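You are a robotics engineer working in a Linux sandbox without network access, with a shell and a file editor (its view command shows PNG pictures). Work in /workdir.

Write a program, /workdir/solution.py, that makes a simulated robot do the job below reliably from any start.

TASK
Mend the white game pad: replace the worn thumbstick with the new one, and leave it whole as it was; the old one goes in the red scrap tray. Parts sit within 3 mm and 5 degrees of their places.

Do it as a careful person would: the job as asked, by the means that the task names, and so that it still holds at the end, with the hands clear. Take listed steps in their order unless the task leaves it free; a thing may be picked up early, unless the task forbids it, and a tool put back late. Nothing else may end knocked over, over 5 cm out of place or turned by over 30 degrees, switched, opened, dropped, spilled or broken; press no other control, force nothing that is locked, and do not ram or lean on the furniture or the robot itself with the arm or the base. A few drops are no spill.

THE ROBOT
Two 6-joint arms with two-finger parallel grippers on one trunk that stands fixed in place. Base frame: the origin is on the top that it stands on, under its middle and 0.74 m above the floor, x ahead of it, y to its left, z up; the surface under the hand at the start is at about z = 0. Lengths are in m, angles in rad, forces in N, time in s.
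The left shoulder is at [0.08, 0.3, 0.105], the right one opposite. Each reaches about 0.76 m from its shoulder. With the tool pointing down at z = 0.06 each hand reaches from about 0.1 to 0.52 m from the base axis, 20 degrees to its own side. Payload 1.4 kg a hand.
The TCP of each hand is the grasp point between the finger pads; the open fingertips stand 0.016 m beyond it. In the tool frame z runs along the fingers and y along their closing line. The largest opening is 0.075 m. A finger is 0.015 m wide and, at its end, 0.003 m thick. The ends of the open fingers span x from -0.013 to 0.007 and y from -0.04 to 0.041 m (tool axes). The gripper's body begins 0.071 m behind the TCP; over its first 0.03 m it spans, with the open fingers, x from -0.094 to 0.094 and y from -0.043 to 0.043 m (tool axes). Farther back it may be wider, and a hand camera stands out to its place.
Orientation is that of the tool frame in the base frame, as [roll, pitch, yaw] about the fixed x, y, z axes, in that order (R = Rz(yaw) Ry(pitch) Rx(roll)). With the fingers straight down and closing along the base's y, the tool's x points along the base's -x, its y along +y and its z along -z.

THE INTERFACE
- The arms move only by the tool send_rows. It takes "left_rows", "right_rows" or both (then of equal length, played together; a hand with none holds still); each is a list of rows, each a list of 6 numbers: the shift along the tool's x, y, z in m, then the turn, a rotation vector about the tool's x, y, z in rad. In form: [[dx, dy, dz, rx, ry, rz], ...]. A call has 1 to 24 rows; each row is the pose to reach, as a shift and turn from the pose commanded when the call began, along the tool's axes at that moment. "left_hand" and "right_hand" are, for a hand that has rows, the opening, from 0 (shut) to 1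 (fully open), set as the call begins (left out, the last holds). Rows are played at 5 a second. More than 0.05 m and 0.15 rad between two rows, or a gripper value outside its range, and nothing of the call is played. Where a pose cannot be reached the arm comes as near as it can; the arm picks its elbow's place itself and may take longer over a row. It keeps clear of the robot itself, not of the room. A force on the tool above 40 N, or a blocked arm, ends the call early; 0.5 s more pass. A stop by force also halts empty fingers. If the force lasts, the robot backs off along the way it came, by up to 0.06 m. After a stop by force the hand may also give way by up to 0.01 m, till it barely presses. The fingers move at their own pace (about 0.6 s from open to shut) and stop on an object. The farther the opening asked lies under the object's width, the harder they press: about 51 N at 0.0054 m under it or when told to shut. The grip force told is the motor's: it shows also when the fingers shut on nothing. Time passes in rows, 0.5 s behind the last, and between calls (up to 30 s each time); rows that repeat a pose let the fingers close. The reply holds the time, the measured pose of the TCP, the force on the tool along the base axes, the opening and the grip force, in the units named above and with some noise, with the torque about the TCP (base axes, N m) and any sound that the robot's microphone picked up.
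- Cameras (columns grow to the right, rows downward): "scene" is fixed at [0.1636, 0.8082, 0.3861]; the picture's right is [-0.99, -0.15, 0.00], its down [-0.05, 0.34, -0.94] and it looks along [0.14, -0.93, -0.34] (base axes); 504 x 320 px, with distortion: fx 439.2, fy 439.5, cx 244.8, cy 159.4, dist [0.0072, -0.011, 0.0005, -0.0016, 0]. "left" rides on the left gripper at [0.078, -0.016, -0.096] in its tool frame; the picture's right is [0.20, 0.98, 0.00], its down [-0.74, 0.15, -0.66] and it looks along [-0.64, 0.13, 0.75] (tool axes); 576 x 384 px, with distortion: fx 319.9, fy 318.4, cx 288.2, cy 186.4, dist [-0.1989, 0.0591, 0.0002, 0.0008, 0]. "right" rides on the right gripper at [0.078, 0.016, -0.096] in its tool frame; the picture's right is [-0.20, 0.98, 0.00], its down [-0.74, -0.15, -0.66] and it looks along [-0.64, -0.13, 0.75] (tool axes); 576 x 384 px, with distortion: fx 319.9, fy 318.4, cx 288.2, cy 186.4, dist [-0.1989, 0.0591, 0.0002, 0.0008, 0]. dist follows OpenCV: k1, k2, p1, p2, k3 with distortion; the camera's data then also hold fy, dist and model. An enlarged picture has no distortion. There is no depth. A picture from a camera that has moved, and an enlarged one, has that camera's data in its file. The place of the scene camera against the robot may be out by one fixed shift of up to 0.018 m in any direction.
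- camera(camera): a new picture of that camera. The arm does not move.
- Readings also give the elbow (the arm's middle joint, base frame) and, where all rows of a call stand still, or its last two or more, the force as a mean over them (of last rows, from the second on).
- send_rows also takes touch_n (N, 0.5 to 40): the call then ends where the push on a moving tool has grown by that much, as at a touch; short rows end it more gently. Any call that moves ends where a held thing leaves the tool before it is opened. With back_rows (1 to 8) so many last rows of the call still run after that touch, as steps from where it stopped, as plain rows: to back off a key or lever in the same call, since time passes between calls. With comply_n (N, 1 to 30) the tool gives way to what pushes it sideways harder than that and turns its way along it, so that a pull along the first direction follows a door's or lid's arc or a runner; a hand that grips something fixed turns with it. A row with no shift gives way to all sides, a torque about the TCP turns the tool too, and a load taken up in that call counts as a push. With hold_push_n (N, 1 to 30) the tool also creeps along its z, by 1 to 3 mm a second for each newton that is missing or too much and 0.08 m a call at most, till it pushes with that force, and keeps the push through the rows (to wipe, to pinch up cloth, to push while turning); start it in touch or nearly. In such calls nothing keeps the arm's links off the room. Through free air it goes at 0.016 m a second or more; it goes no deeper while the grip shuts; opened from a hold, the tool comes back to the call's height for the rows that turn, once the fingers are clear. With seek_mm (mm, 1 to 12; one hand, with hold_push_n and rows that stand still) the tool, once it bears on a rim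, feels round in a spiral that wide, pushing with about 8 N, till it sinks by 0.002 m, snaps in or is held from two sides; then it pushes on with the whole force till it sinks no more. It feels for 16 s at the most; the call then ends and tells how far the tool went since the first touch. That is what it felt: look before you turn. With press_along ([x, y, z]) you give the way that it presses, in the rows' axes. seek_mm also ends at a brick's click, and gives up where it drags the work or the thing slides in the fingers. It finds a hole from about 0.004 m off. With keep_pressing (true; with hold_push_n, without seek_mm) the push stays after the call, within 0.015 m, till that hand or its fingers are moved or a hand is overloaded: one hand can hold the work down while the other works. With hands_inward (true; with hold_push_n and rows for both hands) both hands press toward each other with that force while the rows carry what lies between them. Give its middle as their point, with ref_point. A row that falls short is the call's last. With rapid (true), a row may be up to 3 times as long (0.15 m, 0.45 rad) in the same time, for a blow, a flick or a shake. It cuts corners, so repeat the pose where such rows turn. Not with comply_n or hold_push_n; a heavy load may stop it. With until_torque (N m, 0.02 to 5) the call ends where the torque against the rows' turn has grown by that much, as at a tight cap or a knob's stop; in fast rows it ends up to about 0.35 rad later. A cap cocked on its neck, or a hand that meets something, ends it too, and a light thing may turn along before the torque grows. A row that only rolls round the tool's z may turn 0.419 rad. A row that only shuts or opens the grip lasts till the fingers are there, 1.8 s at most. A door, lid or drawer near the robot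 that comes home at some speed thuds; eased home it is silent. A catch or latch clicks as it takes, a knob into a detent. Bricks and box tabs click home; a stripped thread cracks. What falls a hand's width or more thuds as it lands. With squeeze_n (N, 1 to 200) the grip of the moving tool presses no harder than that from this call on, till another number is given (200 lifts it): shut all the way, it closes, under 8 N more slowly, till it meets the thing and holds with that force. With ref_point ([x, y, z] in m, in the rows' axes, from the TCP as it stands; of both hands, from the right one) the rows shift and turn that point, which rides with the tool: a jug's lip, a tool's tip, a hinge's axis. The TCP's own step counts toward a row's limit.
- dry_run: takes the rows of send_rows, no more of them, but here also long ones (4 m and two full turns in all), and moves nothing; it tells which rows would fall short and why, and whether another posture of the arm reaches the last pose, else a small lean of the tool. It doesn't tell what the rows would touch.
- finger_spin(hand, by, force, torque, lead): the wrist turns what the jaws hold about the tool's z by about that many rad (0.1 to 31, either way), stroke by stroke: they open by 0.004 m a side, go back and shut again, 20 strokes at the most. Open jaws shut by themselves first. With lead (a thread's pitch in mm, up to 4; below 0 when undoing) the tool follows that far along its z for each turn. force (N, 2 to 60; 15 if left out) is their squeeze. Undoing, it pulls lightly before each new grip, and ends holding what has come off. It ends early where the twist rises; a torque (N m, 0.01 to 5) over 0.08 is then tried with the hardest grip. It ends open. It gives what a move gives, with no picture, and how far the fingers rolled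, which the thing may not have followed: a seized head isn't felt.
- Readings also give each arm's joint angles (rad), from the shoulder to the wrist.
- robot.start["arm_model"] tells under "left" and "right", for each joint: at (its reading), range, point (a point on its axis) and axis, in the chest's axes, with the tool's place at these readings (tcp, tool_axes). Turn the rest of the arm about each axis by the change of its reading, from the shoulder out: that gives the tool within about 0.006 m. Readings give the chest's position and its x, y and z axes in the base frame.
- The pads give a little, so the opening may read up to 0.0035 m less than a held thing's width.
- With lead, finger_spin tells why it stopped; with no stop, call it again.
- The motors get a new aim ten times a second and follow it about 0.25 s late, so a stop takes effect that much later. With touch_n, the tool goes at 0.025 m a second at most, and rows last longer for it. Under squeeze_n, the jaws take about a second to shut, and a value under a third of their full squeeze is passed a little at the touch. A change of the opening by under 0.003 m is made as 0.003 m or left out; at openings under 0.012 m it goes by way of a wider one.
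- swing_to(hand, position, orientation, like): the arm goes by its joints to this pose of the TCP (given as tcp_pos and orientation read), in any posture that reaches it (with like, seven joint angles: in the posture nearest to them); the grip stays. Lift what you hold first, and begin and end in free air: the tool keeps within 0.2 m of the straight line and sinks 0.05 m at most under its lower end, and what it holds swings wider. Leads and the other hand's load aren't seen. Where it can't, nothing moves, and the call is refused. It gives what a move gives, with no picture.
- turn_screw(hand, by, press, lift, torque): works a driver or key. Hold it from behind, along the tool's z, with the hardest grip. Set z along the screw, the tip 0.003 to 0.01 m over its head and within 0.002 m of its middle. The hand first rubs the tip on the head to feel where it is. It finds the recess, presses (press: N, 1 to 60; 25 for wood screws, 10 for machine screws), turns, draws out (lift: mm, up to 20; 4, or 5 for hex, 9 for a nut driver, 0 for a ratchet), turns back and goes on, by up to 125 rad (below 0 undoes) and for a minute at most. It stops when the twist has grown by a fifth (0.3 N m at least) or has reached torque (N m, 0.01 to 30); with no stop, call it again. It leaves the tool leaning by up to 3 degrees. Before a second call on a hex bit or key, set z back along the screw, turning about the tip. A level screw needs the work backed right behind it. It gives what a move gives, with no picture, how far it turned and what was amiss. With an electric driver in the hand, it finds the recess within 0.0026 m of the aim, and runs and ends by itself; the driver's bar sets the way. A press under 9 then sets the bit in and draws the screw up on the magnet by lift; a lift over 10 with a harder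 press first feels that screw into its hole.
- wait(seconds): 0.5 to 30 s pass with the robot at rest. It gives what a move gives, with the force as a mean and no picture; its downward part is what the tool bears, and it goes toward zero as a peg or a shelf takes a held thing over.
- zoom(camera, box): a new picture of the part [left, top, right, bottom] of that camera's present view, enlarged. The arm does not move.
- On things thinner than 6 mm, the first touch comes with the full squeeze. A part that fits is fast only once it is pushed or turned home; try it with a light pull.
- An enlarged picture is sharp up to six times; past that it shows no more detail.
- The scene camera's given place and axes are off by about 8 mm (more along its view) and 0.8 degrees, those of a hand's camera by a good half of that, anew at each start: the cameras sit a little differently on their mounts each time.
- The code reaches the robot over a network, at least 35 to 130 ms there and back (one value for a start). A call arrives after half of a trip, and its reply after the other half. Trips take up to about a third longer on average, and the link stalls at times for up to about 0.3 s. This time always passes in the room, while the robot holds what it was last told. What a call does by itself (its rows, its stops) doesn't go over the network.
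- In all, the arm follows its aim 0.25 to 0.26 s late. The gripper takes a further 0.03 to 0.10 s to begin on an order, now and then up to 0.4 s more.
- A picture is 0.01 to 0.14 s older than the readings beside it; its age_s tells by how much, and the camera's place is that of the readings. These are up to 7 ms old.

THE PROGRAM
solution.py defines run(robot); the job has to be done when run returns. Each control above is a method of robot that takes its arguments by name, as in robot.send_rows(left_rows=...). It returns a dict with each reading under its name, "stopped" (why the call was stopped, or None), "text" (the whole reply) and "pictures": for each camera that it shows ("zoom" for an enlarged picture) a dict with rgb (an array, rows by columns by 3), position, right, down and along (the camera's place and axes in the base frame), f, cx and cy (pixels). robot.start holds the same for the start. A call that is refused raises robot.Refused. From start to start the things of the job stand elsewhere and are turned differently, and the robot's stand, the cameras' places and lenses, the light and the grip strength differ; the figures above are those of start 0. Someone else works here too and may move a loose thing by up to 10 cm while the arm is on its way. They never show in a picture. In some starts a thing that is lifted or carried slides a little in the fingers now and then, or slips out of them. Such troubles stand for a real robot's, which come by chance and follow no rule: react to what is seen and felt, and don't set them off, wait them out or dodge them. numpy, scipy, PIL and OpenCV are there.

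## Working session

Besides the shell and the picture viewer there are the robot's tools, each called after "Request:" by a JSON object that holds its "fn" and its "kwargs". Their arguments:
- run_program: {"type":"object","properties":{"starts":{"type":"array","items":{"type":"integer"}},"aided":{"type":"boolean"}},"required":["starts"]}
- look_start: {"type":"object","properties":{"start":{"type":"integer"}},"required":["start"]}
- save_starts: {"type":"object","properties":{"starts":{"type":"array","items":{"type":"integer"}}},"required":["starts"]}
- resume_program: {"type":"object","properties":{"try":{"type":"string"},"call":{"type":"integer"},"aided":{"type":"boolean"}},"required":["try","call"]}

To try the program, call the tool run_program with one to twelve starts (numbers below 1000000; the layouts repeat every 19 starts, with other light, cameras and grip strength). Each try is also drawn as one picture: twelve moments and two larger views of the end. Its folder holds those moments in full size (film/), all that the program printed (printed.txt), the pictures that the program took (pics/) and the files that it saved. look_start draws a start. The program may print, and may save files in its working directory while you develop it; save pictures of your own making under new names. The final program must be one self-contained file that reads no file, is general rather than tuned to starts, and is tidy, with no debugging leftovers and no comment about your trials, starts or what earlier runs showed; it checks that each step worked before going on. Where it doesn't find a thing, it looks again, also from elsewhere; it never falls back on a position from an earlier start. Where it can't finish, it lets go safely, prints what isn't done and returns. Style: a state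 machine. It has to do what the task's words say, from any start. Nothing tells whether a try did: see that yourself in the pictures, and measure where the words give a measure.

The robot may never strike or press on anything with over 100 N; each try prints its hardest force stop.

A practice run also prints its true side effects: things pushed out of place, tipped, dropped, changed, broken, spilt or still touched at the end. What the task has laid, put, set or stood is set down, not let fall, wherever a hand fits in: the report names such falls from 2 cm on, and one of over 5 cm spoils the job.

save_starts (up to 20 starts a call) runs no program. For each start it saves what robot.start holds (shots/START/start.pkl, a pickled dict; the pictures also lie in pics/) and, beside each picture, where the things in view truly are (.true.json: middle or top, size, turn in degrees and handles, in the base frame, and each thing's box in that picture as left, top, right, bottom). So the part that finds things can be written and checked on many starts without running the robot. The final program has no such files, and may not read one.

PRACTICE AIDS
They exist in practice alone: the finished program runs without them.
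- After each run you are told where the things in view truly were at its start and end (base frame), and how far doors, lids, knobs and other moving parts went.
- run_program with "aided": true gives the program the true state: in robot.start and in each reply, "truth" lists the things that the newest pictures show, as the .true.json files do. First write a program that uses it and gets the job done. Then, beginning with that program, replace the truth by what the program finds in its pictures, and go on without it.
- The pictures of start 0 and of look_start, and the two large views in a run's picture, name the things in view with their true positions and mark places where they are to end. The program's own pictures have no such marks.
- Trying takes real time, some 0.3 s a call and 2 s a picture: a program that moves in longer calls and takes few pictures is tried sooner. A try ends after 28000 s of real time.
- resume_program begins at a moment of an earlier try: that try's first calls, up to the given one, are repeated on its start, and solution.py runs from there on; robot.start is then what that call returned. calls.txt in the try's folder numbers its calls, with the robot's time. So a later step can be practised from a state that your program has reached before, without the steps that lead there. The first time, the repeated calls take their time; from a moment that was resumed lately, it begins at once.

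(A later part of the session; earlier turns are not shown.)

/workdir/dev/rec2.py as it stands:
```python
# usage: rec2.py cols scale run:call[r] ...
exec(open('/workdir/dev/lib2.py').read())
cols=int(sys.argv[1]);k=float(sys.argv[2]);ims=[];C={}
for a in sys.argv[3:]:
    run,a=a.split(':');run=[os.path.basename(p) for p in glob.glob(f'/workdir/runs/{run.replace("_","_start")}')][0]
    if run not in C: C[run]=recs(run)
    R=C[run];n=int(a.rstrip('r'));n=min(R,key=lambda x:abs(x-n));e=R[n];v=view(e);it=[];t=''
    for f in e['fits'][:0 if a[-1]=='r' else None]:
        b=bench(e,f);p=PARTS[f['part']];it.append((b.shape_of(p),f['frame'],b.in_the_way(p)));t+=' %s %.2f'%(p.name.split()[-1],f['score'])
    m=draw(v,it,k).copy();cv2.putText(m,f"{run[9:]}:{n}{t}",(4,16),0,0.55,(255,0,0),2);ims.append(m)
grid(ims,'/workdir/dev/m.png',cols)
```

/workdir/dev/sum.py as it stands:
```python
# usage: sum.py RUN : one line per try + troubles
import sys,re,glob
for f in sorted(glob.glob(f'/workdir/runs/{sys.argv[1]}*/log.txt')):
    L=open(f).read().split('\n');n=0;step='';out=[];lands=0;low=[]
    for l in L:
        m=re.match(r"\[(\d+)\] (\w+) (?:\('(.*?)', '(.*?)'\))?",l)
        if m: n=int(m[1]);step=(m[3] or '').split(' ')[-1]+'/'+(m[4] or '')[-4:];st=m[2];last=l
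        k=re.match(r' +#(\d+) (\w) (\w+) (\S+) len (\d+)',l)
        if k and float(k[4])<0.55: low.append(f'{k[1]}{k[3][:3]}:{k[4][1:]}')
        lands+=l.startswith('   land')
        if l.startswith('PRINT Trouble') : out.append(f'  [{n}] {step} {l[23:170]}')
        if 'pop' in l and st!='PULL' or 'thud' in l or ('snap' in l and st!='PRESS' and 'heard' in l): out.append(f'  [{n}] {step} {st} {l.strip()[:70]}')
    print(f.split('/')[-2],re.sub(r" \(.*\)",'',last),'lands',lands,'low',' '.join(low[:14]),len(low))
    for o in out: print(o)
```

Request:
{"fn": "run_program", "kwargs": {"starts": [102,103,104,105,106,107,108,109,110,111,112,113]}}

```text
start 102: the program ran to its end; ended at 917 s after 587 calls; force stops 0; side effects: none; picture: runs/078_start102/film.png
truly, at the start (base frame, m): game pad body middle [0.312, 0.186, 0.029], turned -42.0 degrees; thumbstick middle [0.225, -0.095, 0.027], turned -90.0 degrees; thumbstick middle [0.342, 0.18, 0.041], turned -42.0 degrees; face plate middle [0.327, 0.203, 0.033], turned -42.0 degrees; direction cross middle [0.295, 0.243, 0.051], turned -42.0 degrees; button disc middle [0.371, 0.175, 0.052], turned -42.0 degrees; worn thumbstick middle [0.303, 0.215, 0.041], turned -42.0 degrees; red scrap tray middle [0.305, -0.19, 0.019], turned -90.0 degrees; beige work mat middle [0.305, 0.065, 0.003], turned -90.0 degrees; white usb plug middle [0.386, 0.55, 0.006], turned -180.0 degrees; white usb plug middle [0.424, 0.55, 0.006], turned 180.0 degrees; black video plug middle [0.349, 0.55, 0.006], turned 180.0 degrees; blue usb plug middle [0.461, 0.55, 0.006], turned -180.0 degrees; blue usb plug middle [0.499, 0.55, 0.006], turned 180.0 degrees; game pad leaflet middle [0.606, 0.052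, 0.133], turned -95.0 degrees; white usb lead middle [0.405, 0.671, 0.003]
truly, at the end (base frame, m): game pad body middle [0.306, 0.188, 0.029], turned -41.0 degrees; thumbstick middle [0.297, 0.217, 0.041], turned -131.0 degrees; thumbstick middle [0.336, 0.183, 0.041], turned -42.0 degrees; stick bracket middle [0.319, 0.203, 0.029], turned -41.0 degrees; face plate middle [0.321, 0.205, 0.033], turned -42.0 degrees; direction cross middle [0.289, 0.245, 0.051], turned -41.0 degrees; button disc middle [0.365, 0.178, 0.052], turned -41.0 degrees; worn thumbstick middle [0.301, -0.19, 0.031], turned -91.0 degrees; red scrap tray top [0.305, -0.19, 0.01], turned -90.0 degrees; red scrap tray middle [0.305, -0.19, 0.019], turned -90.0 degrees; black video plug middle [0.349, 0.55, 0.006], turned 180.0 degrees; white usb plug middle [0.386, 0.55, 0.006], turned -180.0 degrees; white usb plug middle [0.424, 0.55, 0.006], turned 180.0 degrees; blue usb plug middle [0.461, 0.55, 0.006], turned -180.0 degrees; beige work mat middle [0.305, 0.065, 0.003], turned -90.0 degrees; blue usb plug middle [0.499, 0.55, 0.006], turned 180.0 degrees
Done: new thumbstick aside
Done: game pad to the work place
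Done: direction cross aside
Done: button disc aside
Done: face plate aside
Done: lock cap aside
Done: stick bracket aside
Done: sound thumbstick checked
Done: worn thumbstick into the tray
Done: new thumbstick onto its seat
Done: sound thumbstick checked
Done: stick bracket onto its seat
Done: sound thumbstick checked
Done: new thumbstick checked
Done: lock cap onto its seat
Done: face plate onto its seat
Done: direction cross onto its seat
Done: button disc onto its seat
Done: game pad back to its place
The game pad is mended.

start 103: the program ran to its end; ended at 860 s after 555 calls; force stops 0; side effects: none; picture: runs/078_start103/film.png
truly, at the start (base frame, m): game pad body middle [0.313, 0.152, 0.029], turned -109.0 degrees; thumbstick middle [0.275, -0.145, 0.027], turned -90.0 degrees; thumbstick middle [0.32, 0.123, 0.041], turned -109.0 degrees; face plate middle [0.335, 0.145, 0.033], turned -109.0 degrees; direction cross middle [0.36, 0.19, 0.051], turned -109.0 degrees; button disc middle [0.327, 0.094, 0.052], turned -109.0 degrees; worn thumbstick middle [0.336, 0.172, 0.041], turned -109.0 degrees; red scrap tray top [0.355, -0.24, 0.01], turned -90.0 degrees; red scrap tray middle [0.355, -0.24, 0.019], turned -90.0 degrees; black video plug middle [0.399, 0.5, 0.006], turned 180.0 degrees; black video plug middle [0.361, 0.5, 0.006], turned -180.0 degrees; white usb plug middle [0.436, 0.5, 0.006], turned -180.0 degrees; yellow network plug middle [0.324, 0.498, 0.007], turned 180.0 degrees; white usb plug middle [0.474, 0.5, 0.006], turned 180.0 degrees; yellow network plug middle [0.286, 0.498, 0.007], turned -180.0 degrees; blue usb plug middle [0.511, 0.5, 0.006], turned -180.0 degrees
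truly, at the end (base frame, m): game pad body middle [0.307, 0.151, 0.029], turned -110.0 degrees; thumbstick middle [0.33, 0.17, 0.041], turned -109.0 degrees; thumbstick middle [0.312, 0.121, 0.041], turned -110.0 degrees; stick bracket middle [0.325, 0.143, 0.029], turned -109.0 degrees; face plate middle [0.328, 0.143, 0.033], turned -110.0 degrees; direction cross middle [0.354, 0.188, 0.052], turned -109.0 degrees; button disc middle [0.319, 0.092, 0.052], turned -110.0 degrees; worn thumbstick middle [0.355, -0.24, 0.031], turned -1.0 degrees; red scrap tray top [0.355, -0.24, 0.01], turned -90.0 degrees; red scrap tray middle [0.355, -0.24, 0.019], turned -90.0 degrees; yellow network plug middle [0.324, 0.498, 0.007], turned 180.0 degrees; black video plug middle [0.361, 0.5, 0.006], turned -180.0 degrees; yellow network plug middle [0.286, 0.498, 0.007], turned -180.0 degrees; black video plug middle [0.399, 0.5, 0.006], turned 180.0 degrees; green audio plug middle [0.249, 0.498, 0.006], turned 180.0 degrees; white usb plug middle [0.436, 0.5, 0.006], turned -180.0 degrees
Done: new thumbstick aside
Done: game pad to the work place
Done: direction cross aside
Done: button disc aside
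Done: face plate aside
Done: lock cap aside
Done: stick bracket aside
Done: sound thumbstick checked
Done: worn thumbstick into the tray
Done: new thumbstick onto its seat
Done: sound thumbstick checked
Done: stick bracket onto its seat
Done: sound thumbstick checked
Done: new thumbstick checked
Done: lock cap onto its seat
Done: face plate onto its seat
Done: direction cross onto its seat
Done: button disc onto its seat
Done: game pad back to its place
The game pad is mended.

start 104: the program ran to its end; ended at 2558 s after 888 calls; force stops 0; side effects: none; picture: runs/078_start104/film.png
truly, at the start (base frame, m): game pad body middle [0.405, 0.182, 0.029], turned -75.0 degrees; thumbstick middle [0.427, 0.161, 0.041], turned -75.0 degrees; stick bracket middle [0.425, 0.187, 0.029], turned -75.0 degrees; face plate middle [0.427, 0.188, 0.033], turned -75.0 degrees; direction cross middle [0.423, 0.239, 0.051], turned -75.0 degrees; button disc middle [0.449, 0.141, 0.052], turned -75.0 degrees; worn thumbstick middle [0.414, 0.211, 0.041], turned -75.0 degrees; red scrap tray middle [0.355, -0.14, 0.019], turned -90.0 degrees; beige work mat middle [0.355, 0.115, 0.003], turned -90.0 degrees; black video plug middle [0.399, 0.6, 0.006], turned 180.0 degrees; black video plug middle [0.361, 0.6, 0.006], turned -180.0 degrees; white usb plug middle [0.436, 0.6, 0.006], turned -180.0 degrees; yellow network plug middle [0.324, 0.598, 0.007], turned 180.0 degrees; white usb plug middle [0.474, 0.6, 0.006], turned 180.0 degrees; game pad leaflet middle [0.668, 0.087, 0.133], turned -91.0 degrees; yellow network plug middle [0.286, 0.598, 0.007], turned -180.0 degrees
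truly, at the end (base frame, m): game pad body middle [0.306, 0.056, 0.029], turned -33.0 degrees; thumbstick middle [0.293, 0.084, 0.041], turned -33.0 degrees; thumbstick middle [0.337, 0.055, 0.041], turned -33.0 degrees; stick bracket middle [0.418, 0.228, 0.01], turned -34.0 degrees; face plate middle [0.361, 0.194, 0.019], turned -34.0 degrees; direction cross middle [0.249, 0.186, 0.011], turned -33.0 degrees; button disc middle [0.268, 0.247, 0.011], turned -33.0 degrees; worn thumbstick middle [0.355, -0.14, 0.031], turned 0.0 degrees; red scrap tray top [0.355, -0.14, 0.01], turned -90.0 degrees; red scrap tray middle [0.355, -0.14, 0.019], turned -90.0 degrees; beige work mat middle [0.355, 0.115, 0.003], turned -90.0 degrees; yellow network plug middle [0.324, 0.598, 0.007], turned 180.0 degrees; yellow network plug middle [0.286, 0.598, 0.007], turned -180.0 degrees; black video plug middle [0.361, 0.6, 0.006], turned -180.0 degrees; green audio plug middle [0.249, 0.598, 0.006], turned 180.0 degrees; black video plug middle [0.399, 0.6, 0.006], turned 180.0 degrees
mbstick checked
Done: new thumbstick checked
Trouble in state 'plan_pinch': the fingers cannot get at the stick bracket
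Done: stick bracket aside
Done: sound thumbstick checked
Done: new thumbstick checked
Trouble in state 'plan_pinch': the fingers cannot get at the stick bracket
Done: stick bracket aside
Done: sound thumbstick checked
Done: new thumbstick checked
Trouble in state 'plan_pinch': the fingers cannot get at the stick bracket
Done: stick bracket aside
Done: sound thumbstick checked
Done: new thumbstick checked
Trouble in state 'plan_pinch': the fingers cannot get at the stick bracket
Done: stick bracket aside
Done: sound thumbstick checked
Done: new thumbstick checked
Trouble in state 'plan_pinch': the fingers cannot get at the stick bracket
Done: stick bracket aside
Done: sound thumbstick checked
Done: new thumbstick checked
Trouble in state 'plan_pinch': the fingers cannot get at the stick bracket
Done: stick bracket aside
Done: sound thumbstick checked
Done: new thumbstick checked
Trouble in state 'plan_pinch': the fingers cannot get at the stick bracket
Done: stick bracket aside
Done: sound thumbstick checked
Done: new thumbstick checked
Trouble in state 'plan_pinch': the fingers cannot get at the stick bracket
Done: stick bracket aside
Done: sound thumbstick checked
Done: new thumbstick checked
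Trouble in state 'plan_pinch': the fingers cannot get at the stick bracket
Done: stick bracket aside
Done: sound thumbstick checked
Done: new thumbstick checked
Trouble in state 'plan_pinch': the fingers cannot get at the stick bracket
Done: stick bracket aside
Done: sound thumbstick checked
Done: new thumbstick checked
Trouble in state 'plan_pinch': the fingers cannot get at the stick bracket
Done: stick bracket aside
Done: sound thumbstick checked
Done: new thumbstick checked
Trouble in state 'plan_pinch': the fingers cannot get at the stick bracket
Done: stick bracket aside
Done: sound thumbstick checked
Done: new thumbstick checked
Trouble in state 'plan_pinch': the fingers cannot get at the stick bracket
Done: stick bracket aside
Done: sound thumbstick checked
Done: new thumbstick checked
Trouble in state 'plan_pinch': the fingers cannot get at the stick bracket
Not done: stick bracket onto its seat
Not done: sound thumbstick checked
Not done: new thumbstick checked
Not done: lock cap onto its seat
Not done: face plate onto its seat
Not done: direction cross onto its seat
Not done: button disc onto its seat
Not done: game pad back to its place

start 105: the program ran to its end; ended at 960 s after 602 calls; force stops 0; side effects: none; picture: runs/078_start105/film.png
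truly, at the start (base frame, m): game pad body middle [0.342, 0.184, 0.029], turned -136.0 degrees; thumbstick middle [0.275, -0.095, 0.027], turned -90.0 degrees; thumbstick middle [0.335, 0.155, 0.041], turned -136.0 degrees; stick bracket middle [0.356, 0.17, 0.029], turned -136.0 degrees; face plate middle [0.358, 0.168, 0.033], turned -136.0 degrees; direction cross middle [0.401, 0.197, 0.051], turned -136.0 degrees; button disc middle [0.328, 0.126, 0.052], turned -136.0 degrees; worn thumbstick middle [0.372, 0.191, 0.041], turned -136.0 degrees; red scrap tray top [0.355, -0.19, 0.01], turned -90.0 degrees; red scrap tray middle [0.355, -0.19, 0.019], turned -90.0 degrees; beige work mat middle [0.355, 0.065, 0.003], turned -90.0 degrees; black video plug middle [0.399, 0.55, 0.006], turned 180.0 degrees; white usb plug middle [0.436, 0.55, 0.006], turned -180.0 degrees; black video plug middle [0.361, 0.55, 0.006], turned -180.0 degrees; yellow network plug middle [0.324, 0.548, 0.007], turned 180.0 degrees; white usb plug middle [0.474, 0.55, 0.006], turned 180.0 degrees
truly, at the end (base frame, m): game pad body middle [0.338, 0.183, 0.029], turned -135.0 degrees; thumbstick middle [0.367, 0.19, 0.041], turned 135.0 degrees; thumbstick middle [0.331, 0.153, 0.041], turned -135.0 degrees; stick bracket middle [0.352, 0.169, 0.029], turned -135.0 degrees; face plate middle [0.354, 0.167, 0.033], turned -134.0 degrees; direction cross middle [0.397, 0.197, 0.051], turned -135.0 degrees; button disc middle [0.325, 0.124, 0.052], turned -135.0 degrees; worn thumbstick middle [0.353, -0.192, 0.031], turned -1.0 degrees; red scrap tray top [0.355, -0.19, 0.01], turned -90.0 degrees; red scrap tray middle [0.355, -0.19, 0.019], turned -90.0 degrees; yellow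 network plug middle [0.324, 0.548, 0.007], turned 180.0 degrees; black video plug middle [0.361, 0.55, 0.006], turned -180.0 degrees; yellow network plug middle [0.286, 0.548, 0.007], turned -180.0 degrees; black video plug middle [0.399, 0.55, 0.006], turned 180.0 degrees; green audio plug middle [0.249, 0.548, 0.006], turned 180.0 degrees; white usb plug middle [0.436, 0.55, 0.006], turned -180.0 degrees
Done: new thumbstick aside
Done: game pad to the work place
Done: direction cross aside
Done: button disc aside
Done: face plate aside
Done: lock cap aside
Done: stick bracket aside
Done: sound thumbstick checked
Done: worn thumbstick into the tray
Done: new thumbstick onto its seat
Done: sound thumbstick checked
Done: stick bracket onto its seat
Done: sound thumbstick checked
Done: new thumbstick checked
Done: lock cap onto its seat
Done: face plate onto its seat
Done: direction cross onto its seat
Done: button disc onto its seat
Done: game pad back to its place
The game pad is mended.

start 106: the program ran to its end; ended at 1015 s after 601 calls; force stops 0; side effects: none; picture: runs/078_start106/film.png
truly, at the start (base frame, m): game pad body middle [0.426, 0.082, 0.029], turned -94.0 degrees; thumbstick middle [0.334, -0.024, 0.027], turned -94.0 degrees; thumbstick middle [0.439, 0.054, 0.041], turned -94.0 degrees; stick bracket middle [0.446, 0.08, 0.029], turned -94.0 degrees; face plate middle [0.448, 0.08, 0.033], turned -94.0 degrees; direction cross middle [0.461, 0.13, 0.051], turned -94.0 degrees; button disc middle [0.453, 0.028, 0.052], turned -94.0 degrees; worn thumbstick middle [0.443, 0.106, 0.041], turned -94.0 degrees; red scrap tray middle [0.355, -0.14, 0.019], turned -90.0 degrees; beige work mat middle [0.355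, 0.115, 0.003], turned -90.0 degrees; grey work mat middle [0.34, 0.25, -0.128], turned -90.0 degrees; black video plug middle [0.399, 0.6, 0.006], turned 180.0 degrees; black video plug middle [0.361, 0.6, 0.006], turned -180.0 degrees; white usb plug middle [0.436, 0.6, 0.006], turned -180.0 degrees; game pad leaflet middle [0.665, 0.093, 0.133], turned -79.0 degrees; yellow network plug middle [0.324, 0.598, 0.007], turned 180.0 degrees
truly, at the end (base frame, m): game pad body middle [0.433, 0.07, 0.029], turned -94.0 degrees; thumbstick middle [0.451, 0.095, 0.041], turned -94.0 degrees; thumbstick middle [0.447, 0.043, 0.041], turned -95.0 degrees; stick bracket middle [0.453, 0.069, 0.029], turned -95.0 degrees; face plate middle [0.456, 0.069, 0.033], turned -95.0 degrees; direction cross middle [0.468, 0.119, 0.051], turned -94.0 degrees; button disc middle [0.461, 0.017, 0.052], turned -94.0 degrees; worn thumbstick middle [0.354, -0.143, 0.031], turned 1.0 degrees; red scrap tray top [0.355, -0.14, 0.01], turned -90.0 degrees; red scrap tray middle [0.355, -0.14, 0.019], turned -90.0 degrees; beige work mat middle [0.355, 0.115, 0.003], turned -90.0 degrees; grey work mat middle [0.34, 0.25, -0.128], turned -90.0 degrees; yellow network plug middle [0.324, 0.598, 0.007], turned 180.0 degrees; black video plug middle [0.361, 0.6, 0.006], turned -180.0 degrees; yellow network plug middle [0.286, 0.598, 0.007], turned -180.0 degrees; black video plug middle [0.399, 0.6, 0.006], turned 180.0 degrees
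Done: new thumbstick aside
Done: game pad to the work place
Done: direction cross aside
Done: button disc aside
Done: face plate aside
Done: lock cap aside
Done: stick bracket aside
Done: sound thumbstick checked
Done: worn thumbstick into the tray
Done: new thumbstick onto its seat
Done: sound thumbstick checked
Done: stick bracket onto its seat
Done: sound thumbstick checked
Done: new thumbstick checked
Done: lock cap onto its seat
Done: face plate onto its seat
Done: direction cross onto its seat
Done: button disc onto its seat
Done: game pad back to its place
The game pad is mended.

start 107: the program ran to its end; ended at 860 s after 552 calls; force stops 0; side effects: none; picture: runs/078_start107/film.png
truly, at the start (base frame, m): game pad body middle [0.369, 0.054, 0.029], turned -74.0 degrees; thumbstick middle [0.225, -0.045, 0.027], turned -90.0 degrees; thumbstick middle [0.391, 0.034, 0.041], turned -74.0 degrees; face plate middle [0.39, 0.06, 0.033], turned -74.0 degrees; direction cross middle [0.385, 0.112, 0.051], turned -74.0 degrees; button disc middle [0.413, 0.014, 0.052], turned -74.0 degrees; worn thumbstick middle [0.377, 0.084, 0.041], turned -74.0 degrees; red scrap tray middle [0.305, -0.14, 0.019], turned -90.0 degrees; beige work mat middle [0.305, 0.115, 0.003], turned -90.0 degrees; blue usb plug middle [0.461, 0.6, 0.006], turned -180.0 degrees; blue usb plug middle [0.499, 0.6, 0.006], turned 180.0 degrees; game pad leaflet middle [0.631, 0.018, 0.133], turned -77.0 degrees
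truly, at the end (base frame, m): game pad body middle [0.368, 0.048, 0.029], turned -73.0 degrees; thumbstick middle [0.376, 0.078, 0.041], turned -73.0 degrees; thumbstick middle [0.391, 0.028, 0.041], turned -73.0 degrees; stick bracket middle [0.387, 0.055, 0.029], turned -73.0 degrees; face plate middle [0.39, 0.055, 0.033], turned -73.0 degrees; direction cross middle [0.383, 0.107, 0.051], turned -72.0 degrees; button disc middle [0.413, 0.009, 0.052], turned -73.0 degrees; worn thumbstick middle [0.306, -0.142, 0.031], turned -2.0 degrees; red scrap tray middle [0.305, -0.14, 0.019], turned -90.0 degrees; beige work mat middle [0.305, 0.115, 0.003], turned -90.0 degrees; blue usb plug middle [0.461, 0.6, 0.006], turned -180.0 degrees; blue usb plug middle [0.499, 0.6, 0.006], turned 180.0 degrees; game pad leaflet middle [0.631, 0.018, 0.133], turned -77.0 degrees
Done: new thumbstick aside
Done: game pad to the work place
Done: direction cross aside
Done: button disc aside
Done: face plate aside
Done: lock cap aside
Done: stick bracket aside
Done: sound thumbstick checked
Done: worn thumbstick into the tray
Done: new thumbstick onto its seat
Done: sound thumbstick checked
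Done: stick bracket onto its seat
Done: sound thumbstick checked
Done: new thumbstick checked
Done: lock cap onto its seat
Done: face plate onto its seat
Done: direction cross onto its seat
Done: button disc onto its seat
Done: game pad back to its place
The game pad is mended.

start 108: the program ran to its end; ended at 930 s after 590 calls; force stops 0; side effects: none; picture: runs/078_start108/film.png
truly, at the start (base frame, m): game pad body middle [0.356, 0.183, 0.029], turned -93.0 degrees; thumbstick middle [0.225, -0.095, 0.027], turned -90.0 degrees; thumbstick middle [0.37, 0.156, 0.041], turned -93.0 degrees; stick bracket middle [0.376, 0.182, 0.029], turned -93.0 degrees; face plate middle [0.378, 0.182, 0.033], turned -93.0 degrees; direction cross middle [0.39, 0.232, 0.051], turned -93.0 degrees; button disc middle [0.385, 0.13, 0.052], turned -93.0 degrees; worn thumbstick middle [0.373, 0.208, 0.041], turned -93.0 degrees; red scrap tray top [0.305, -0.19, 0.01], turned -90.0 degrees; red scrap tray middle [0.305, -0.19, 0.019], turned -90.0 degrees; game pad leaflet middle [0.615, 0.127, 0.133], turned -97.0 degrees; beige work mat middle [0.305, 0.065, 0.003], turned -90.0 degrees; white usb plug middle [0.386, 0.55, 0.006], turned -180.0 degrees; white usb plug middle [0.424, 0.55, 0.006], turned 180.0 degrees; black video plug middle [0.349, 0.55, 0.006], turned 180.0 degrees; blue usb plug middle [0.461, 0.55, 0.006], turned -180.0 degrees
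truly, at the end (base frame, m): game pad body middle [0.348, 0.179, 0.029], turned -93.0 degrees; thumbstick middle [0.365, 0.203, 0.041], turned 177.0 degrees; thumbstick middle [0.362, 0.152, 0.041], turned -93.0 degrees; stick bracket middle [0.368, 0.177, 0.029], turned -92.0 degrees; face plate middle [0.37, 0.177, 0.033], turned -93.0 degrees; direction cross middle [0.382, 0.228, 0.051], turned -92.0 degrees; button disc middle [0.376, 0.126, 0.052], turned -94.0 degrees; worn thumbstick middle [0.308, -0.192, 0.031], turned 0.0 degrees; red scrap tray top [0.305, -0.19, 0.01], turned -90.0 degrees; red scrap tray middle [0.305, -0.19, 0.019], turned -90.0 degrees; black video plug middle [0.349, 0.55, 0.006], turned 180.0 degrees; white usb plug middle [0.386, 0.55, 0.006], turned -180.0 degrees; white usb plug middle [0.424, 0.55, 0.006], turned 180.0 degrees; blue usb plug middle [0.461, 0.55, 0.006], turned -180.0 degrees; beige work mat middle [0.305, 0.065, 0.003], turned -90.0 degrees; blue usb plug middle [0.499, 0.55, 0.006], turned 180.0 degrees
Done: new thumbstick aside
Done: game pad to the work place
Done: direction cross aside
Done: button disc aside
Done: face plate aside
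Done: lock cap aside
Done: stick bracket aside
Done: sound thumbstick checked
Done: worn thumbstick into the tray
Done: new thumbstick onto its seat
Done: sound thumbstick checked
Done: stick bracket onto its seat
Done: sound thumbstick checked
Done: new thumbstick checked
Done: lock cap onto its seat
Done: face plate onto its seat
Done: direction cross onto its seat
Done: button disc onto its seat
Done: game pad back to its place
The game pad is mended.

start 109: the program ran to its end; ended at 974 s after 585 calls; force stops 0; side effects: none; picture: runs/078_start109/film.png
truly, at the start (base frame, m): game pad body middle [0.341, 0.176, 0.029], turned -110.0 degrees; thumbstick middle [0.337, -0.082, 0.027], turned 136.0 degrees; thumbstick middle [0.346, 0.146, 0.041], turned -110.0 degrees; stick bracket middle [0.359, 0.169, 0.029], turned -110.0 degrees; face plate middle [0.362, 0.168, 0.033], turned -110.0 degrees; direction cross middle [0.388, 0.213, 0.051], turned -110.0 degrees; button disc middle [0.353, 0.117, 0.052], turned -110.0 degrees; worn thumbstick middle [0.364, 0.195, 0.041], turned -110.0 degrees; red scrap tray top [0.355, -0.19, 0.01], turned -90.0 degrees; red scrap tray middle [0.355, -0.19, 0.019], turned -90.0 degrees; beige work mat middle [0.355, 0.065, 0.003], turned -90.0 degrees; black video plug middle [0.399, 0.55, 0.006], turned 180.0 degrees; black video plug middle [0.361, 0.55, 0.006], turned -180.0 degrees; white usb plug middle [0.436, 0.55, 0.006], turned -180.0 degrees; yellow network plug middle [0.324, 0.548, 0.007], turned 180.0 degrees; white usb plug middle [0.474, 0.55, 0.006], turned 180.0 degrees
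truly, at the end (base frame, m): game pad body middle [0.33, 0.18, 0.029], turned -108.0 degrees; thumbstick middle [0.352, 0.2, 0.041], turned 162.0 degrees; thumbstick middle [0.336, 0.15, 0.041], turned -108.0 degrees; stick bracket middle [0.349, 0.174, 0.029], turned -108.0 degrees; face plate middle [0.351, 0.173, 0.033], turned -108.0 degrees; direction cross middle [0.376, 0.219, 0.052], turned -108.0 degrees; button disc middle [0.344, 0.122, 0.052], turned -109.0 degrees; worn thumbstick middle [0.357, -0.19, 0.031], turned -92.0 degrees; red scrap tray top [0.356, -0.189, 0.01], turned -90.0 degrees; red scrap tray middle [0.356, -0.189, 0.019], turned -90.0 degrees; yellow network plug middle [0.324, 0.548, 0.007], turned 180.0 degrees; yellow network plug middle [0.286, 0.548, 0.007], turned -180.0 degrees; black video plug middle [0.361, 0.55, 0.006], turned -180.0 degrees; black video plug middle [0.399, 0.55, 0.006], turned 180.0 degrees; white usb plug middle [0.436, 0.55, 0.006], turned -180.0 degrees; white usb plug middle [0.474, 0.55, 0.006], turned 180.0 degrees
Done: new thumbstick aside
Done: game pad to the work place
Done: direction cross aside
Done: button disc aside
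Done: face plate aside
Done: lock cap aside
Done: stick bracket aside
Done: sound thumbstick checked
Done: worn thumbstick into the tray
Done: new thumbstick onto its seat
Done: sound thumbstick checked
Done: stick bracket onto its seat
Done: sound thumbstick checked
Done: new thumbstick checked
Done: lock cap onto its seat
Done: face plate onto its seat
Done: direction cross onto its seat
Done: button disc onto its seat
Done: game pad back to its place
The game pad is mended.

start 110: the program ran to its end; ended at 888 s after 564 calls; force stops 0; side effects: none; picture: runs/078_start110/film.png
truly, at the start (base frame, m): game pad body middle [0.356, 0.108, 0.029], turned -76.0 degrees; thumbstick middle [0.225, -0.045, 0.027], turned -90.0 degrees; thumbstick middle [0.377, 0.087, 0.041], turned -76.0 degrees; stick bracket middle [0.375, 0.113, 0.029], turned -76.0 degrees; face plate middle [0.377, 0.114, 0.033], turned -76.0 degrees; direction cross middle [0.374, 0.165, 0.051], turned -76.0 degrees; button disc middle [0.399, 0.066, 0.052], turned -76.0 degrees; worn thumbstick middle [0.364, 0.137, 0.041], turned -76.0 degrees; red scrap tray middle [0.305, -0.14, 0.019], turned -90.0 degrees; beige work mat middle [0.305, 0.115, 0.003], turned -90.0 degrees; game pad leaflet middle [0.618, 0.059, 0.133], turned -77.0 degrees; white usb plug middle [0.386, 0.6, 0.006], turned -180.0 degrees; white usb plug middle [0.424, 0.6, 0.006], turned 180.0 degrees; black video plug middle [0.349, 0.6, 0.006], turned 180.0 degrees; blue usb plug middle [0.461, 0.6, 0.006], turned -180.0 degrees; black video plug middle [0.311, 0.6, 0.006], turned -180.0 degrees
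truly, at the end (base frame, m): game pad body middle [0.349, 0.107, 0.029], turned -78.0 degrees; thumbstick middle [0.359, 0.135, 0.041], turned -78.0 degrees; thumbstick middle [0.369, 0.084, 0.041], turned -78.0 degrees; stick bracket middle [0.369, 0.111, 0.029], turned -78.0 degrees; face plate middle [0.371, 0.111, 0.033], turned -78.0 degrees; direction cross middle [0.369, 0.163, 0.051], turned -77.0 degrees; button disc middle [0.39, 0.063, 0.052], turned -78.0 degrees; worn thumbstick middle [0.307, -0.143, 0.031], turned 1.0 degrees; red scrap tray top [0.305, -0.14, 0.01], turned -90.0 degrees; red scrap tray middle [0.305, -0.14, 0.019], turned -90.0 degrees; beige work mat middle [0.305, 0.115, 0.003], turned -90.0 degrees; black video plug middle [0.311, 0.6, 0.006], turned -180.0 degrees; black video plug middle [0.349, 0.6, 0.006], turned 180.0 degrees; yellow network plug middle [0.274, 0.598, 0.007], turned 180.0 degrees; white usb plug middle [0.424, 0.6, 0.006], turned 180.0 degrees; blue usb plug middle [0.461, 0.6, 0.006], turned -180.0 degrees
Done: new thumbstick aside
Done: game pad to the work place
Done: direction cross aside
Done: button disc aside
Done: face plate aside
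Done: lock cap aside
Done: stick bracket aside
Done: sound thumbstick checked
Done: worn thumbstick into the tray
Done: new thumbstick onto its seat
Done: sound thumbstick checked
Done: stick bracket onto its seat
Done: sound thumbstick checked
Done: new thumbstick checked
Done: lock cap onto its seat
Done: face plate onto its seat
Done: direction cross onto its seat
Done: button disc onto its seat
Done: game pad back to its place
The game pad is mended.

start 111: the program ran to its end; ended at 1003 s after 593 calls; force stops 0; side effects: none; picture: runs/078_start111/film.png
truly, at the start (base frame, m): game pad body middle [0.296, 0.197, 0.029], turned -118.0 degrees; thumbstick middle [0.298, 0.167, 0.041], turned -118.0 degrees; face plate middle [0.316, 0.187, 0.033], turned -118.0 degrees; direction cross middle [0.348, 0.228, 0.051], turned -118.0 degrees; button disc middle [0.3, 0.137, 0.052], turned -118.0 degrees; worn thumbstick middle [0.322, 0.213, 0.041], turned -118.0 degrees; red scrap tray middle [0.305, -0.19, 0.019], turned -90.0 degrees; beige work mat middle [0.305, 0.065, 0.003], turned -90.0 degrees; white usb plug middle [0.386, 0.55, 0.006], turned -180.0 degrees; white usb plug middle [0.424, 0.55, 0.006], turned 180.0 degrees; black video plug middle [0.349, 0.55, 0.006], turned 180.0 degrees; blue usb plug middle [0.461, 0.55, 0.006], turned -180.0 degrees; black video plug middle [0.311, 0.55, 0.006], turned -180.0 degrees; blue usb plug middle [0.499, 0.55, 0.006], turned 180.0 degrees; yellow network plug middle [0.274, 0.548, 0.007], turned 180.0 degrees; yellow network plug middle [0.236, 0.548, 0.007], turned -180.0 degrees
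truly, at the end (base frame, m): game pad body middle [0.282, 0.203, 0.029], turned -118.0 degrees; thumbstick middle [0.308, 0.218, 0.041], turned -118.0 degrees; thumbstick middle [0.284, 0.173, 0.041], turned -118.0 degrees; stick bracket middle [0.299, 0.193, 0.029], turned -119.0 degrees; face plate middle [0.302, 0.192, 0.033], turned -118.0 degrees; direction cross middle [0.334, 0.233, 0.051], turned -118.0 degrees; button disc middle [0.286, 0.143, 0.052], turned -119.0 degrees; worn thumbstick middle [0.307, -0.191, 0.031], turned -92.0 degrees; red scrap tray top [0.305, -0.19, 0.01], turned -90.0 degrees; red scrap tray middle [0.305, -0.19, 0.019], turned -90.0 degrees; black video plug middle [0.311, 0.55, 0.006], turned -180.0 degrees; black video plug middle [0.349, 0.55, 0.006], turned 180.0 degrees; yellow network plug middle [0.274, 0.548, 0.007], turned 180.0 degrees; white usb plug middle [0.386, 0.55, 0.006], turned -180.0 degrees; yellow network plug middle [0.236, 0.548, 0.007], turned -180.0 degrees; white usb plug middle [0.424, 0.55, 0.006], turned 180.0 degrees
Done: new thumbstick aside
Done: game pad to the work place
Done: direction cross aside
Done: button disc aside
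Done: face plate aside
Done: lock cap aside
Done: stick bracket aside
Done: sound thumbstick checked
Done: worn thumbstick into the tray
Done: new thumbstick onto its seat
Done: sound thumbstick checked
Done: stick bracket onto its seat
Done: sound thumbstick checked
Done: new thumbstick checked
Done: lock cap onto its seat
Done: face plate onto its seat
Done: direction cross onto its seat
Done: button disc onto its seat
Done: game pad back to its place
The game pad is mended.

start 112: the program ran to its end; ended at 916 s after 556 calls; force stops 0; side effects: none; picture: runs/078_start112/film.png
truly, at the start (base frame, m): game pad body middle [0.305, 0.192, 0.029], turned -119.0 degrees; thumbstick middle [0.225, -0.095, 0.027], turned -90.0 degrees; thumbstick middle [0.306, 0.162, 0.041], turned -119.0 degrees; stick bracket middle [0.322, 0.183, 0.029], turned -119.0 degrees; face plate middle [0.325, 0.181, 0.033], turned -119.0 degrees; direction cross middle [0.357, 0.221, 0.051], turned -119.0 degrees; button disc middle [0.308, 0.132, 0.052], turned -119.0 degrees; worn thumbstick middle [0.331, 0.207, 0.041], turned -119.0 degrees; red scrap tray middle [0.305, -0.19, 0.019], turned -90.0 degrees; beige work mat middle [0.305, 0.065, 0.003], turned -90.0 degrees; white usb plug middle [0.386, 0.55, 0.006], turned -180.0 degrees; white usb plug middle [0.424, 0.55, 0.006], turned 180.0 degrees; blue usb plug middle [0.461, 0.55, 0.006], turned -180.0 degrees; blue usb plug middle [0.499, 0.55, 0.006], turned 180.0 degrees; game pad leaflet middle [0.614, 0.022, 0.133], turned -100.0 degrees; white usb lead middle [0.405, 0.671, 0.003]
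truly, at the end (base frame, m): game pad body middle [0.299, 0.192, 0.029], turned -117.0 degrees; thumbstick middle [0.325, 0.208, 0.041], turned -117.0 degrees; thumbstick middle [0.301, 0.162, 0.041], turned -117.0 degrees; stick bracket middle [0.317, 0.183, 0.029], turned -118.0 degrees; face plate middle [0.319, 0.181, 0.033], turned -118.0 degrees; direction cross middle [0.351, 0.223, 0.051], turned -117.0 degrees; button disc middle [0.304, 0.132, 0.052], turned -118.0 degrees; worn thumbstick middle [0.29, -0.189, 0.031], turned 1.0 degrees; red scrap tray top [0.305, -0.19, 0.01], turned -90.0 degrees; red scrap tray middle [0.305, -0.19, 0.019], turned -90.0 degrees; white usb plug middle [0.386, 0.55, 0.006], turned -180.0 degrees; white usb plug middle [0.424, 0.55, 0.006], turned 180.0 degrees; blue usb plug middle [0.461, 0.55, 0.006], turned -180.0 degrees; beige work mat middle [0.305, 0.065, 0.003], turned -90.0 degrees; blue usb plug middle [0.499, 0.55, 0.006], turned 180.0 degrees; white usb lead middle [0.405, 0.671, 0.003]
Done: new thumbstick aside
Done: game pad to the work place
Done: direction cross aside
Done: button disc aside
Done: face plate aside
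Done: lock cap aside
Done: stick bracket aside
Done: sound thumbstick checked
Done: worn thumbstick into the tray
Done: new thumbstick onto its seat
Done: sound thumbstick checked
Done: stick bracket onto its seat
Done: sound thumbstick checked
Done: new thumbstick checked
Done: lock cap onto its seat
Done: face plate onto its seat
Done: direction cross onto its seat
Done: button disc onto its seat
Done: game pad back to its place
The game pad is mended.

start 113: the program ran to its end; ended at 1009 s after 614 calls; force stops 0; side effects: none; picture: runs/078_start113/film.png
truly, at the start (base frame, m): game pad body middle [0.406, 0.095, 0.029], turned -109.0 degrees; thumbstick middle [0.275, -0.045, 0.027], turned -90.0 degrees; thumbstick middle [0.413, 0.065, 0.041], turned -109.0 degrees; stick bracket middle [0.425, 0.089, 0.029], turned -109.0 degrees; face plate middle [0.428, 0.088, 0.033], turned -109.0 degrees; direction cross middle [0.453, 0.133, 0.051], turned -109.0 degrees; button disc middle [0.42, 0.037, 0.052], turned -109.0 degrees; worn thumbstick middle [0.43, 0.115, 0.041], turned -109.0 degrees; red scrap tray top [0.355, -0.14, 0.01], turned -90.0 degrees; red scrap tray middle [0.355, -0.14, 0.019], turned -90.0 degrees; beige work mat middle [0.355, 0.115, 0.003], turned -90.0 degrees; black video plug middle [0.399, 0.6, 0.006], turned 180.0 degrees; white usb plug middle [0.436, 0.6, 0.006], turned -180.0 degrees; white usb plug middle [0.474, 0.6, 0.006], turned 180.0 degrees; blue usb plug middle [0.511, 0.6, 0.006], turned -180.0 degrees; blue usb plug middle [0.549, 0.6, 0.006], turned 180.0 degrees
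truly, at the end (base frame, m): game pad body middle [0.401, 0.086, 0.029], turned -109.0 degrees; thumbstick middle [0.425, 0.106, 0.041], turned -110.0 degrees; thumbstick middle [0.408, 0.057, 0.041], turned -109.0 degrees; stick bracket middle [0.421, 0.08, 0.029], turned -110.0 degrees; face plate middle [0.423, 0.079, 0.033], turned -109.0 degrees; direction cross middle [0.448, 0.124, 0.051], turned -108.0 degrees; button disc middle [0.414, 0.028, 0.052], turned -109.0 degrees; worn thumbstick middle [0.354, -0.142, 0.031], turned 2.0 degrees; red scrap tray top [0.355, -0.14, 0.01], turned -90.0 degrees; red scrap tray middle [0.355, -0.14, 0.019], turned -90.0 degrees; beige work mat middle [0.355, 0.115, 0.003], turned -90.0 degrees; yellow network plug middle [0.324, 0.598, 0.007], turned 180.0 degrees; black video plug middle [0.361, 0.6, 0.006], turned -180.0 degrees; black video plug middle [0.399, 0.6, 0.006], turned 180.0 degrees; white usb plug middle [0.436, 0.6, 0.006], turned -180.0 degrees; white usb plug middle [0.474, 0.6, 0.006], turned 180.0 degrees
Done: new thumbstick aside
Done: game pad to the work place
Done: direction cross aside
Done: button disc aside
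Done: face plate aside
Done: lock cap aside
Done: stick bracket aside
Done: sound thumbstick checked
Done: worn thumbstick into the tray
Done: new thumbstick onto its seat
Done: sound thumbstick checked
Done: stick bracket onto its seat
Done: sound thumbstick checked
Done: new thumbstick checked
Done: lock cap onto its seat
Done: face plate onto its seat
Done: direction cross onto its seat
Done: button disc onto its seat
Done: game pad back to its place
The game pad is mended.
```

```bash
cd /workdir && python3 dev/sum.py 078 | cut -c1-200
```

```text
078_start102 [585] FINISH  t=911 real=1294 lands 76 low  0
078_start103 [552] FINISH  t=851 real=1265 lands 66 low 302thu:.54 1
  [380] cap/seat RELEASE call 383 send_rows ['heard: snap'] None
  [518] disc/seat PRESS call 526 send_rows ['heard: pop'] None
078_start104 [884] GIVE_UP t=2523 real=3277 lands 24 low 289bra:.35 307bra:.17 308bra:.20 309bra:.27 310bra:.14 333bra:.22 334bra:.17 335bra:.18 336bra:.20 359bra:.31 360bra:.21 361bra:.19 362bra:.18 
  [292] bracket/seat 'plan_pinch': the fingers cannot get at the stick bracket
  [320] bracket/seat 'plan_pinch': the fingers cannot get at the stick bracket
  [346] bracket/seat 'plan_pinch': the fingers cannot get at the stick bracket
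  [372] bracket/seat 'plan_pinch': the fingers cannot get at the stick bracket
  [398] bracket/seat 'plan_pinch': the fingers cannot get at the stick bracket
  [420] bracket/seat 'plan_pinch': the fingers cannot get at the stick bracket
  [446] bracket/seat 'plan_pinch': the fingers cannot get at the stick bracket
  [469] bracket/seat 'plan_pinch': the fingers cannot get at the stick bracket
  [492] bracket/seat 'plan_pinch': the fingers cannot get at the stick bracket
  [515] bracket/seat 'plan_pinch': the fingers cannot get at the stick bracket
  [538] bracket/seat 'plan_pinch': the fingers cannot get at the stick bracket
  [560] bracket/seat 'plan_pinch': the fingers cannot get at the stick bracket
  [582] bracket/seat 'plan_pinch': the fingers cannot get at the stick bracket
  [605] bracket/seat 'plan_pinch': the fingers cannot get at the stick bracket
  [627] bracket/seat 'plan_pinch': the fingers cannot get at the stick bracket
  [649] bracket/seat 'plan_pinch': the fingers cannot get at the stick bracket
  [672] bracket/seat 'plan_pinch': the fingers cannot get at the stick bracket
  [695] bracket/seat 'plan_pinch': the fingers cannot get at the stick bracket
  [719] bracket/seat 'plan_pinch': the fingers cannot get at the stick bracket
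  [742] bracket/seat 'plan_pinch': the fingers cannot get at the stick bracket
  [763] bracket/seat 'plan_pinch': the fingers cannot get at the stick bracket
  [789] bracket/seat 'plan_pinch': the fingers cannot get at the stick bracket
  [814] bracket/seat 'plan_pinch': the fingers cannot get at the stick bracket
  [836] bracket/seat 'plan_pinch': the fingers cannot get at the stick bracket
  [861] bracket/seat 'plan_pinch': the fingers cannot get at the stick bracket
  [884] bracket/seat 'plan_pinch': the fingers cannot get at the stick bracket
078_start105 [599] FINISH  t=950 real=1340 lands 99 low 234thu:.54 1
078_start106 [599] FINISH  t=1007 real=1498 lands 78 low 9pad:.17 10pad:.48 11pad:.15 15pad:.14 16pad:.13 17pad:.17 413cap:.01 413cap:.00 413cap:.00 9
078_start107 [550] FINISH  t=854 real=1282 lands 60 low 362cap:.06 362cap:.08 362cap:.00 3
078_start108 [588] FINISH  t=923 real=1331 lands 81 low  0
078_start109 [582] FINISH  t=966 real=1428 lands 70 low 279thu:.18 416cap:.00 416cap:.00 416cap:.00 4
  [417] cap/seat RELEASE call 420 send_rows ['heard: snap'] None
  [548] disc/seat PRESS call 556 send_rows ['heard: pop'] None
078_start110 [562] FINISH  t=881 real=1272 lands 72 low 16thu:.23 17thu:.13 18thu:.11 3
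078_start111 [590] FINISH  t=994 real=1427 lands 67 low 12tra:.53 271thu:.12 399cap:.05 399cap:.06 399cap:.00 582pad:.16 582pad:.25 7
078_start112 [553] FINISH  t=906 real=1270 lands 72 low  0
078_start113 [612] FINISH  t=1001 real=1433 lands 92 low 12tra:.54 333bra:.20 419cap:.03 419cap:.00 419cap:.00 5
```

```bash
cd /workdir && python3 dev/lg.py 078_start104 280 322 -v | cut -c1-150 | grep -v PORE | head -50; python3 dev/rec2.py 3 1 078_104:289 078_104:291 078_104:292 078_104:307 078_104:311 078_104:312
```

```text
078_start104
[281] INSPECT t=479
#282 l pad 0.75 len 79 d [-0.5 0.7 -0.8 -0.1 -0. 0.1]
#283 l thumbstick 0.71 len 86 d [0. 0.2 -0.4 0.2 -0. 0.1]
OFF new thumbstick [0.2 -0.4 0.2]
[283] NEXT t=479
PRINT Done: new thumbstick onto its seat
[283] PLAN ('sound thumbstick', 'checked') t=479 real=813
[283] REVIEW t=479
#286 l pad 0.75 len 71 d [0.9 -0.7 1.8 -0.2 -0.3 -0.1]
#287 l thumbstick 0.72 len 86 d [0.2 0. -0.5 0.2 -0. 0.1]
OFF sound thumbstick [0.2 -0.5 0.2]
[287] NEXT t=484
PRINT Done: sound thumbstick checked
[287] PLAN ('stick bracket', 'onto its seat') t=484 real=818
way left [381. 295. 0. -35. 0.] -> [320. 73. 19. -34. 0.] True
[287] FIND t=484
#289 l bracket 0.35 len 70 d [40. -31.7 20.7 1.9 -3.8 2.7]
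#292 l bracket 0.66 len 70 d [5. 9.3 -11.9 -0.5 0.9 14.2]
[292] PLAN ('stick bracket', 'onto its seat') t=493 real=856
[292] PLAN_PINCH t=493
PRINT Trouble in state 'plan_pinch': the fingers cannot get at the stick bracket
[292] RECOVER t=493
grip (74,) w 73.6
[295] TAKE_STOCK t=536
#297 l disc 0.78 len 100 d [0. 0.5 3.5 0.1 -0.4 -0.6]
#300 l plate 0.85 len 84 d [-3.9 -0.8 5.4 0.5 0.2 -0.8]
#303 l cap 0.94 len 100 d [1.6 -1.9 -4.2 -0.3 0.4 0.1]
[303] LOCATE t=551
#307 l bracket 0.17 len 7 d [3.3 -14.9 -10.3 -2.4 -0.7 6.1]
#308 l bracket 0.20 len 58 d [-6. -0.6 6.6 0.3 -0.7 0.9]
#309 l bracket 0.27 len 40 d [-4.4 5.1 4.1 0.1 0.3 12.7]
#310 l bracket 0.14 len 79 d [5.2 12. 6.1 0.2 0.7 2.4]
#313 l bracket 0.69 len 60 d [2.2 1.6 1.8 0.5 -0.3 3.1]
[313] PLAN ('stick bracket', 'aside') t=588 real=1009
[313] NEXT t=588
PRINT Done: stick bracket aside
[313] PLAN ('sound thumbstick', 'checked') t=588 real=1009
[313] REVIEW t=588
#315 l pad 0.74 len 73 d [-1.8 -2.4 6.1 -1.1 -0.3 -1.3]
#316 l thumbstick 0.65 len 100 d [0.3 0.4 0.1 0.8 -0.4 -0.5]
OFF sound thumbstick [0.5 0.1 1.]
[316] NEXT t=612
PRINT Done: sound thumbstick checked
[316] PLAN ('new thumbstick', 'checked') t=612 real=1014
[316] REVIEW t=612
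#319 l pad 0.73 len 93 d [-0.6 -0.3 -1.6 -0.1 0.1 0.1]
#320 l thumbstick 0.73 len 86 d [-0. 0.3 -0.4 0.2 -0.1 0.2]
OFF new thumbstick [0.3 -0.4 0.3]
[320] NEXT t=616
```

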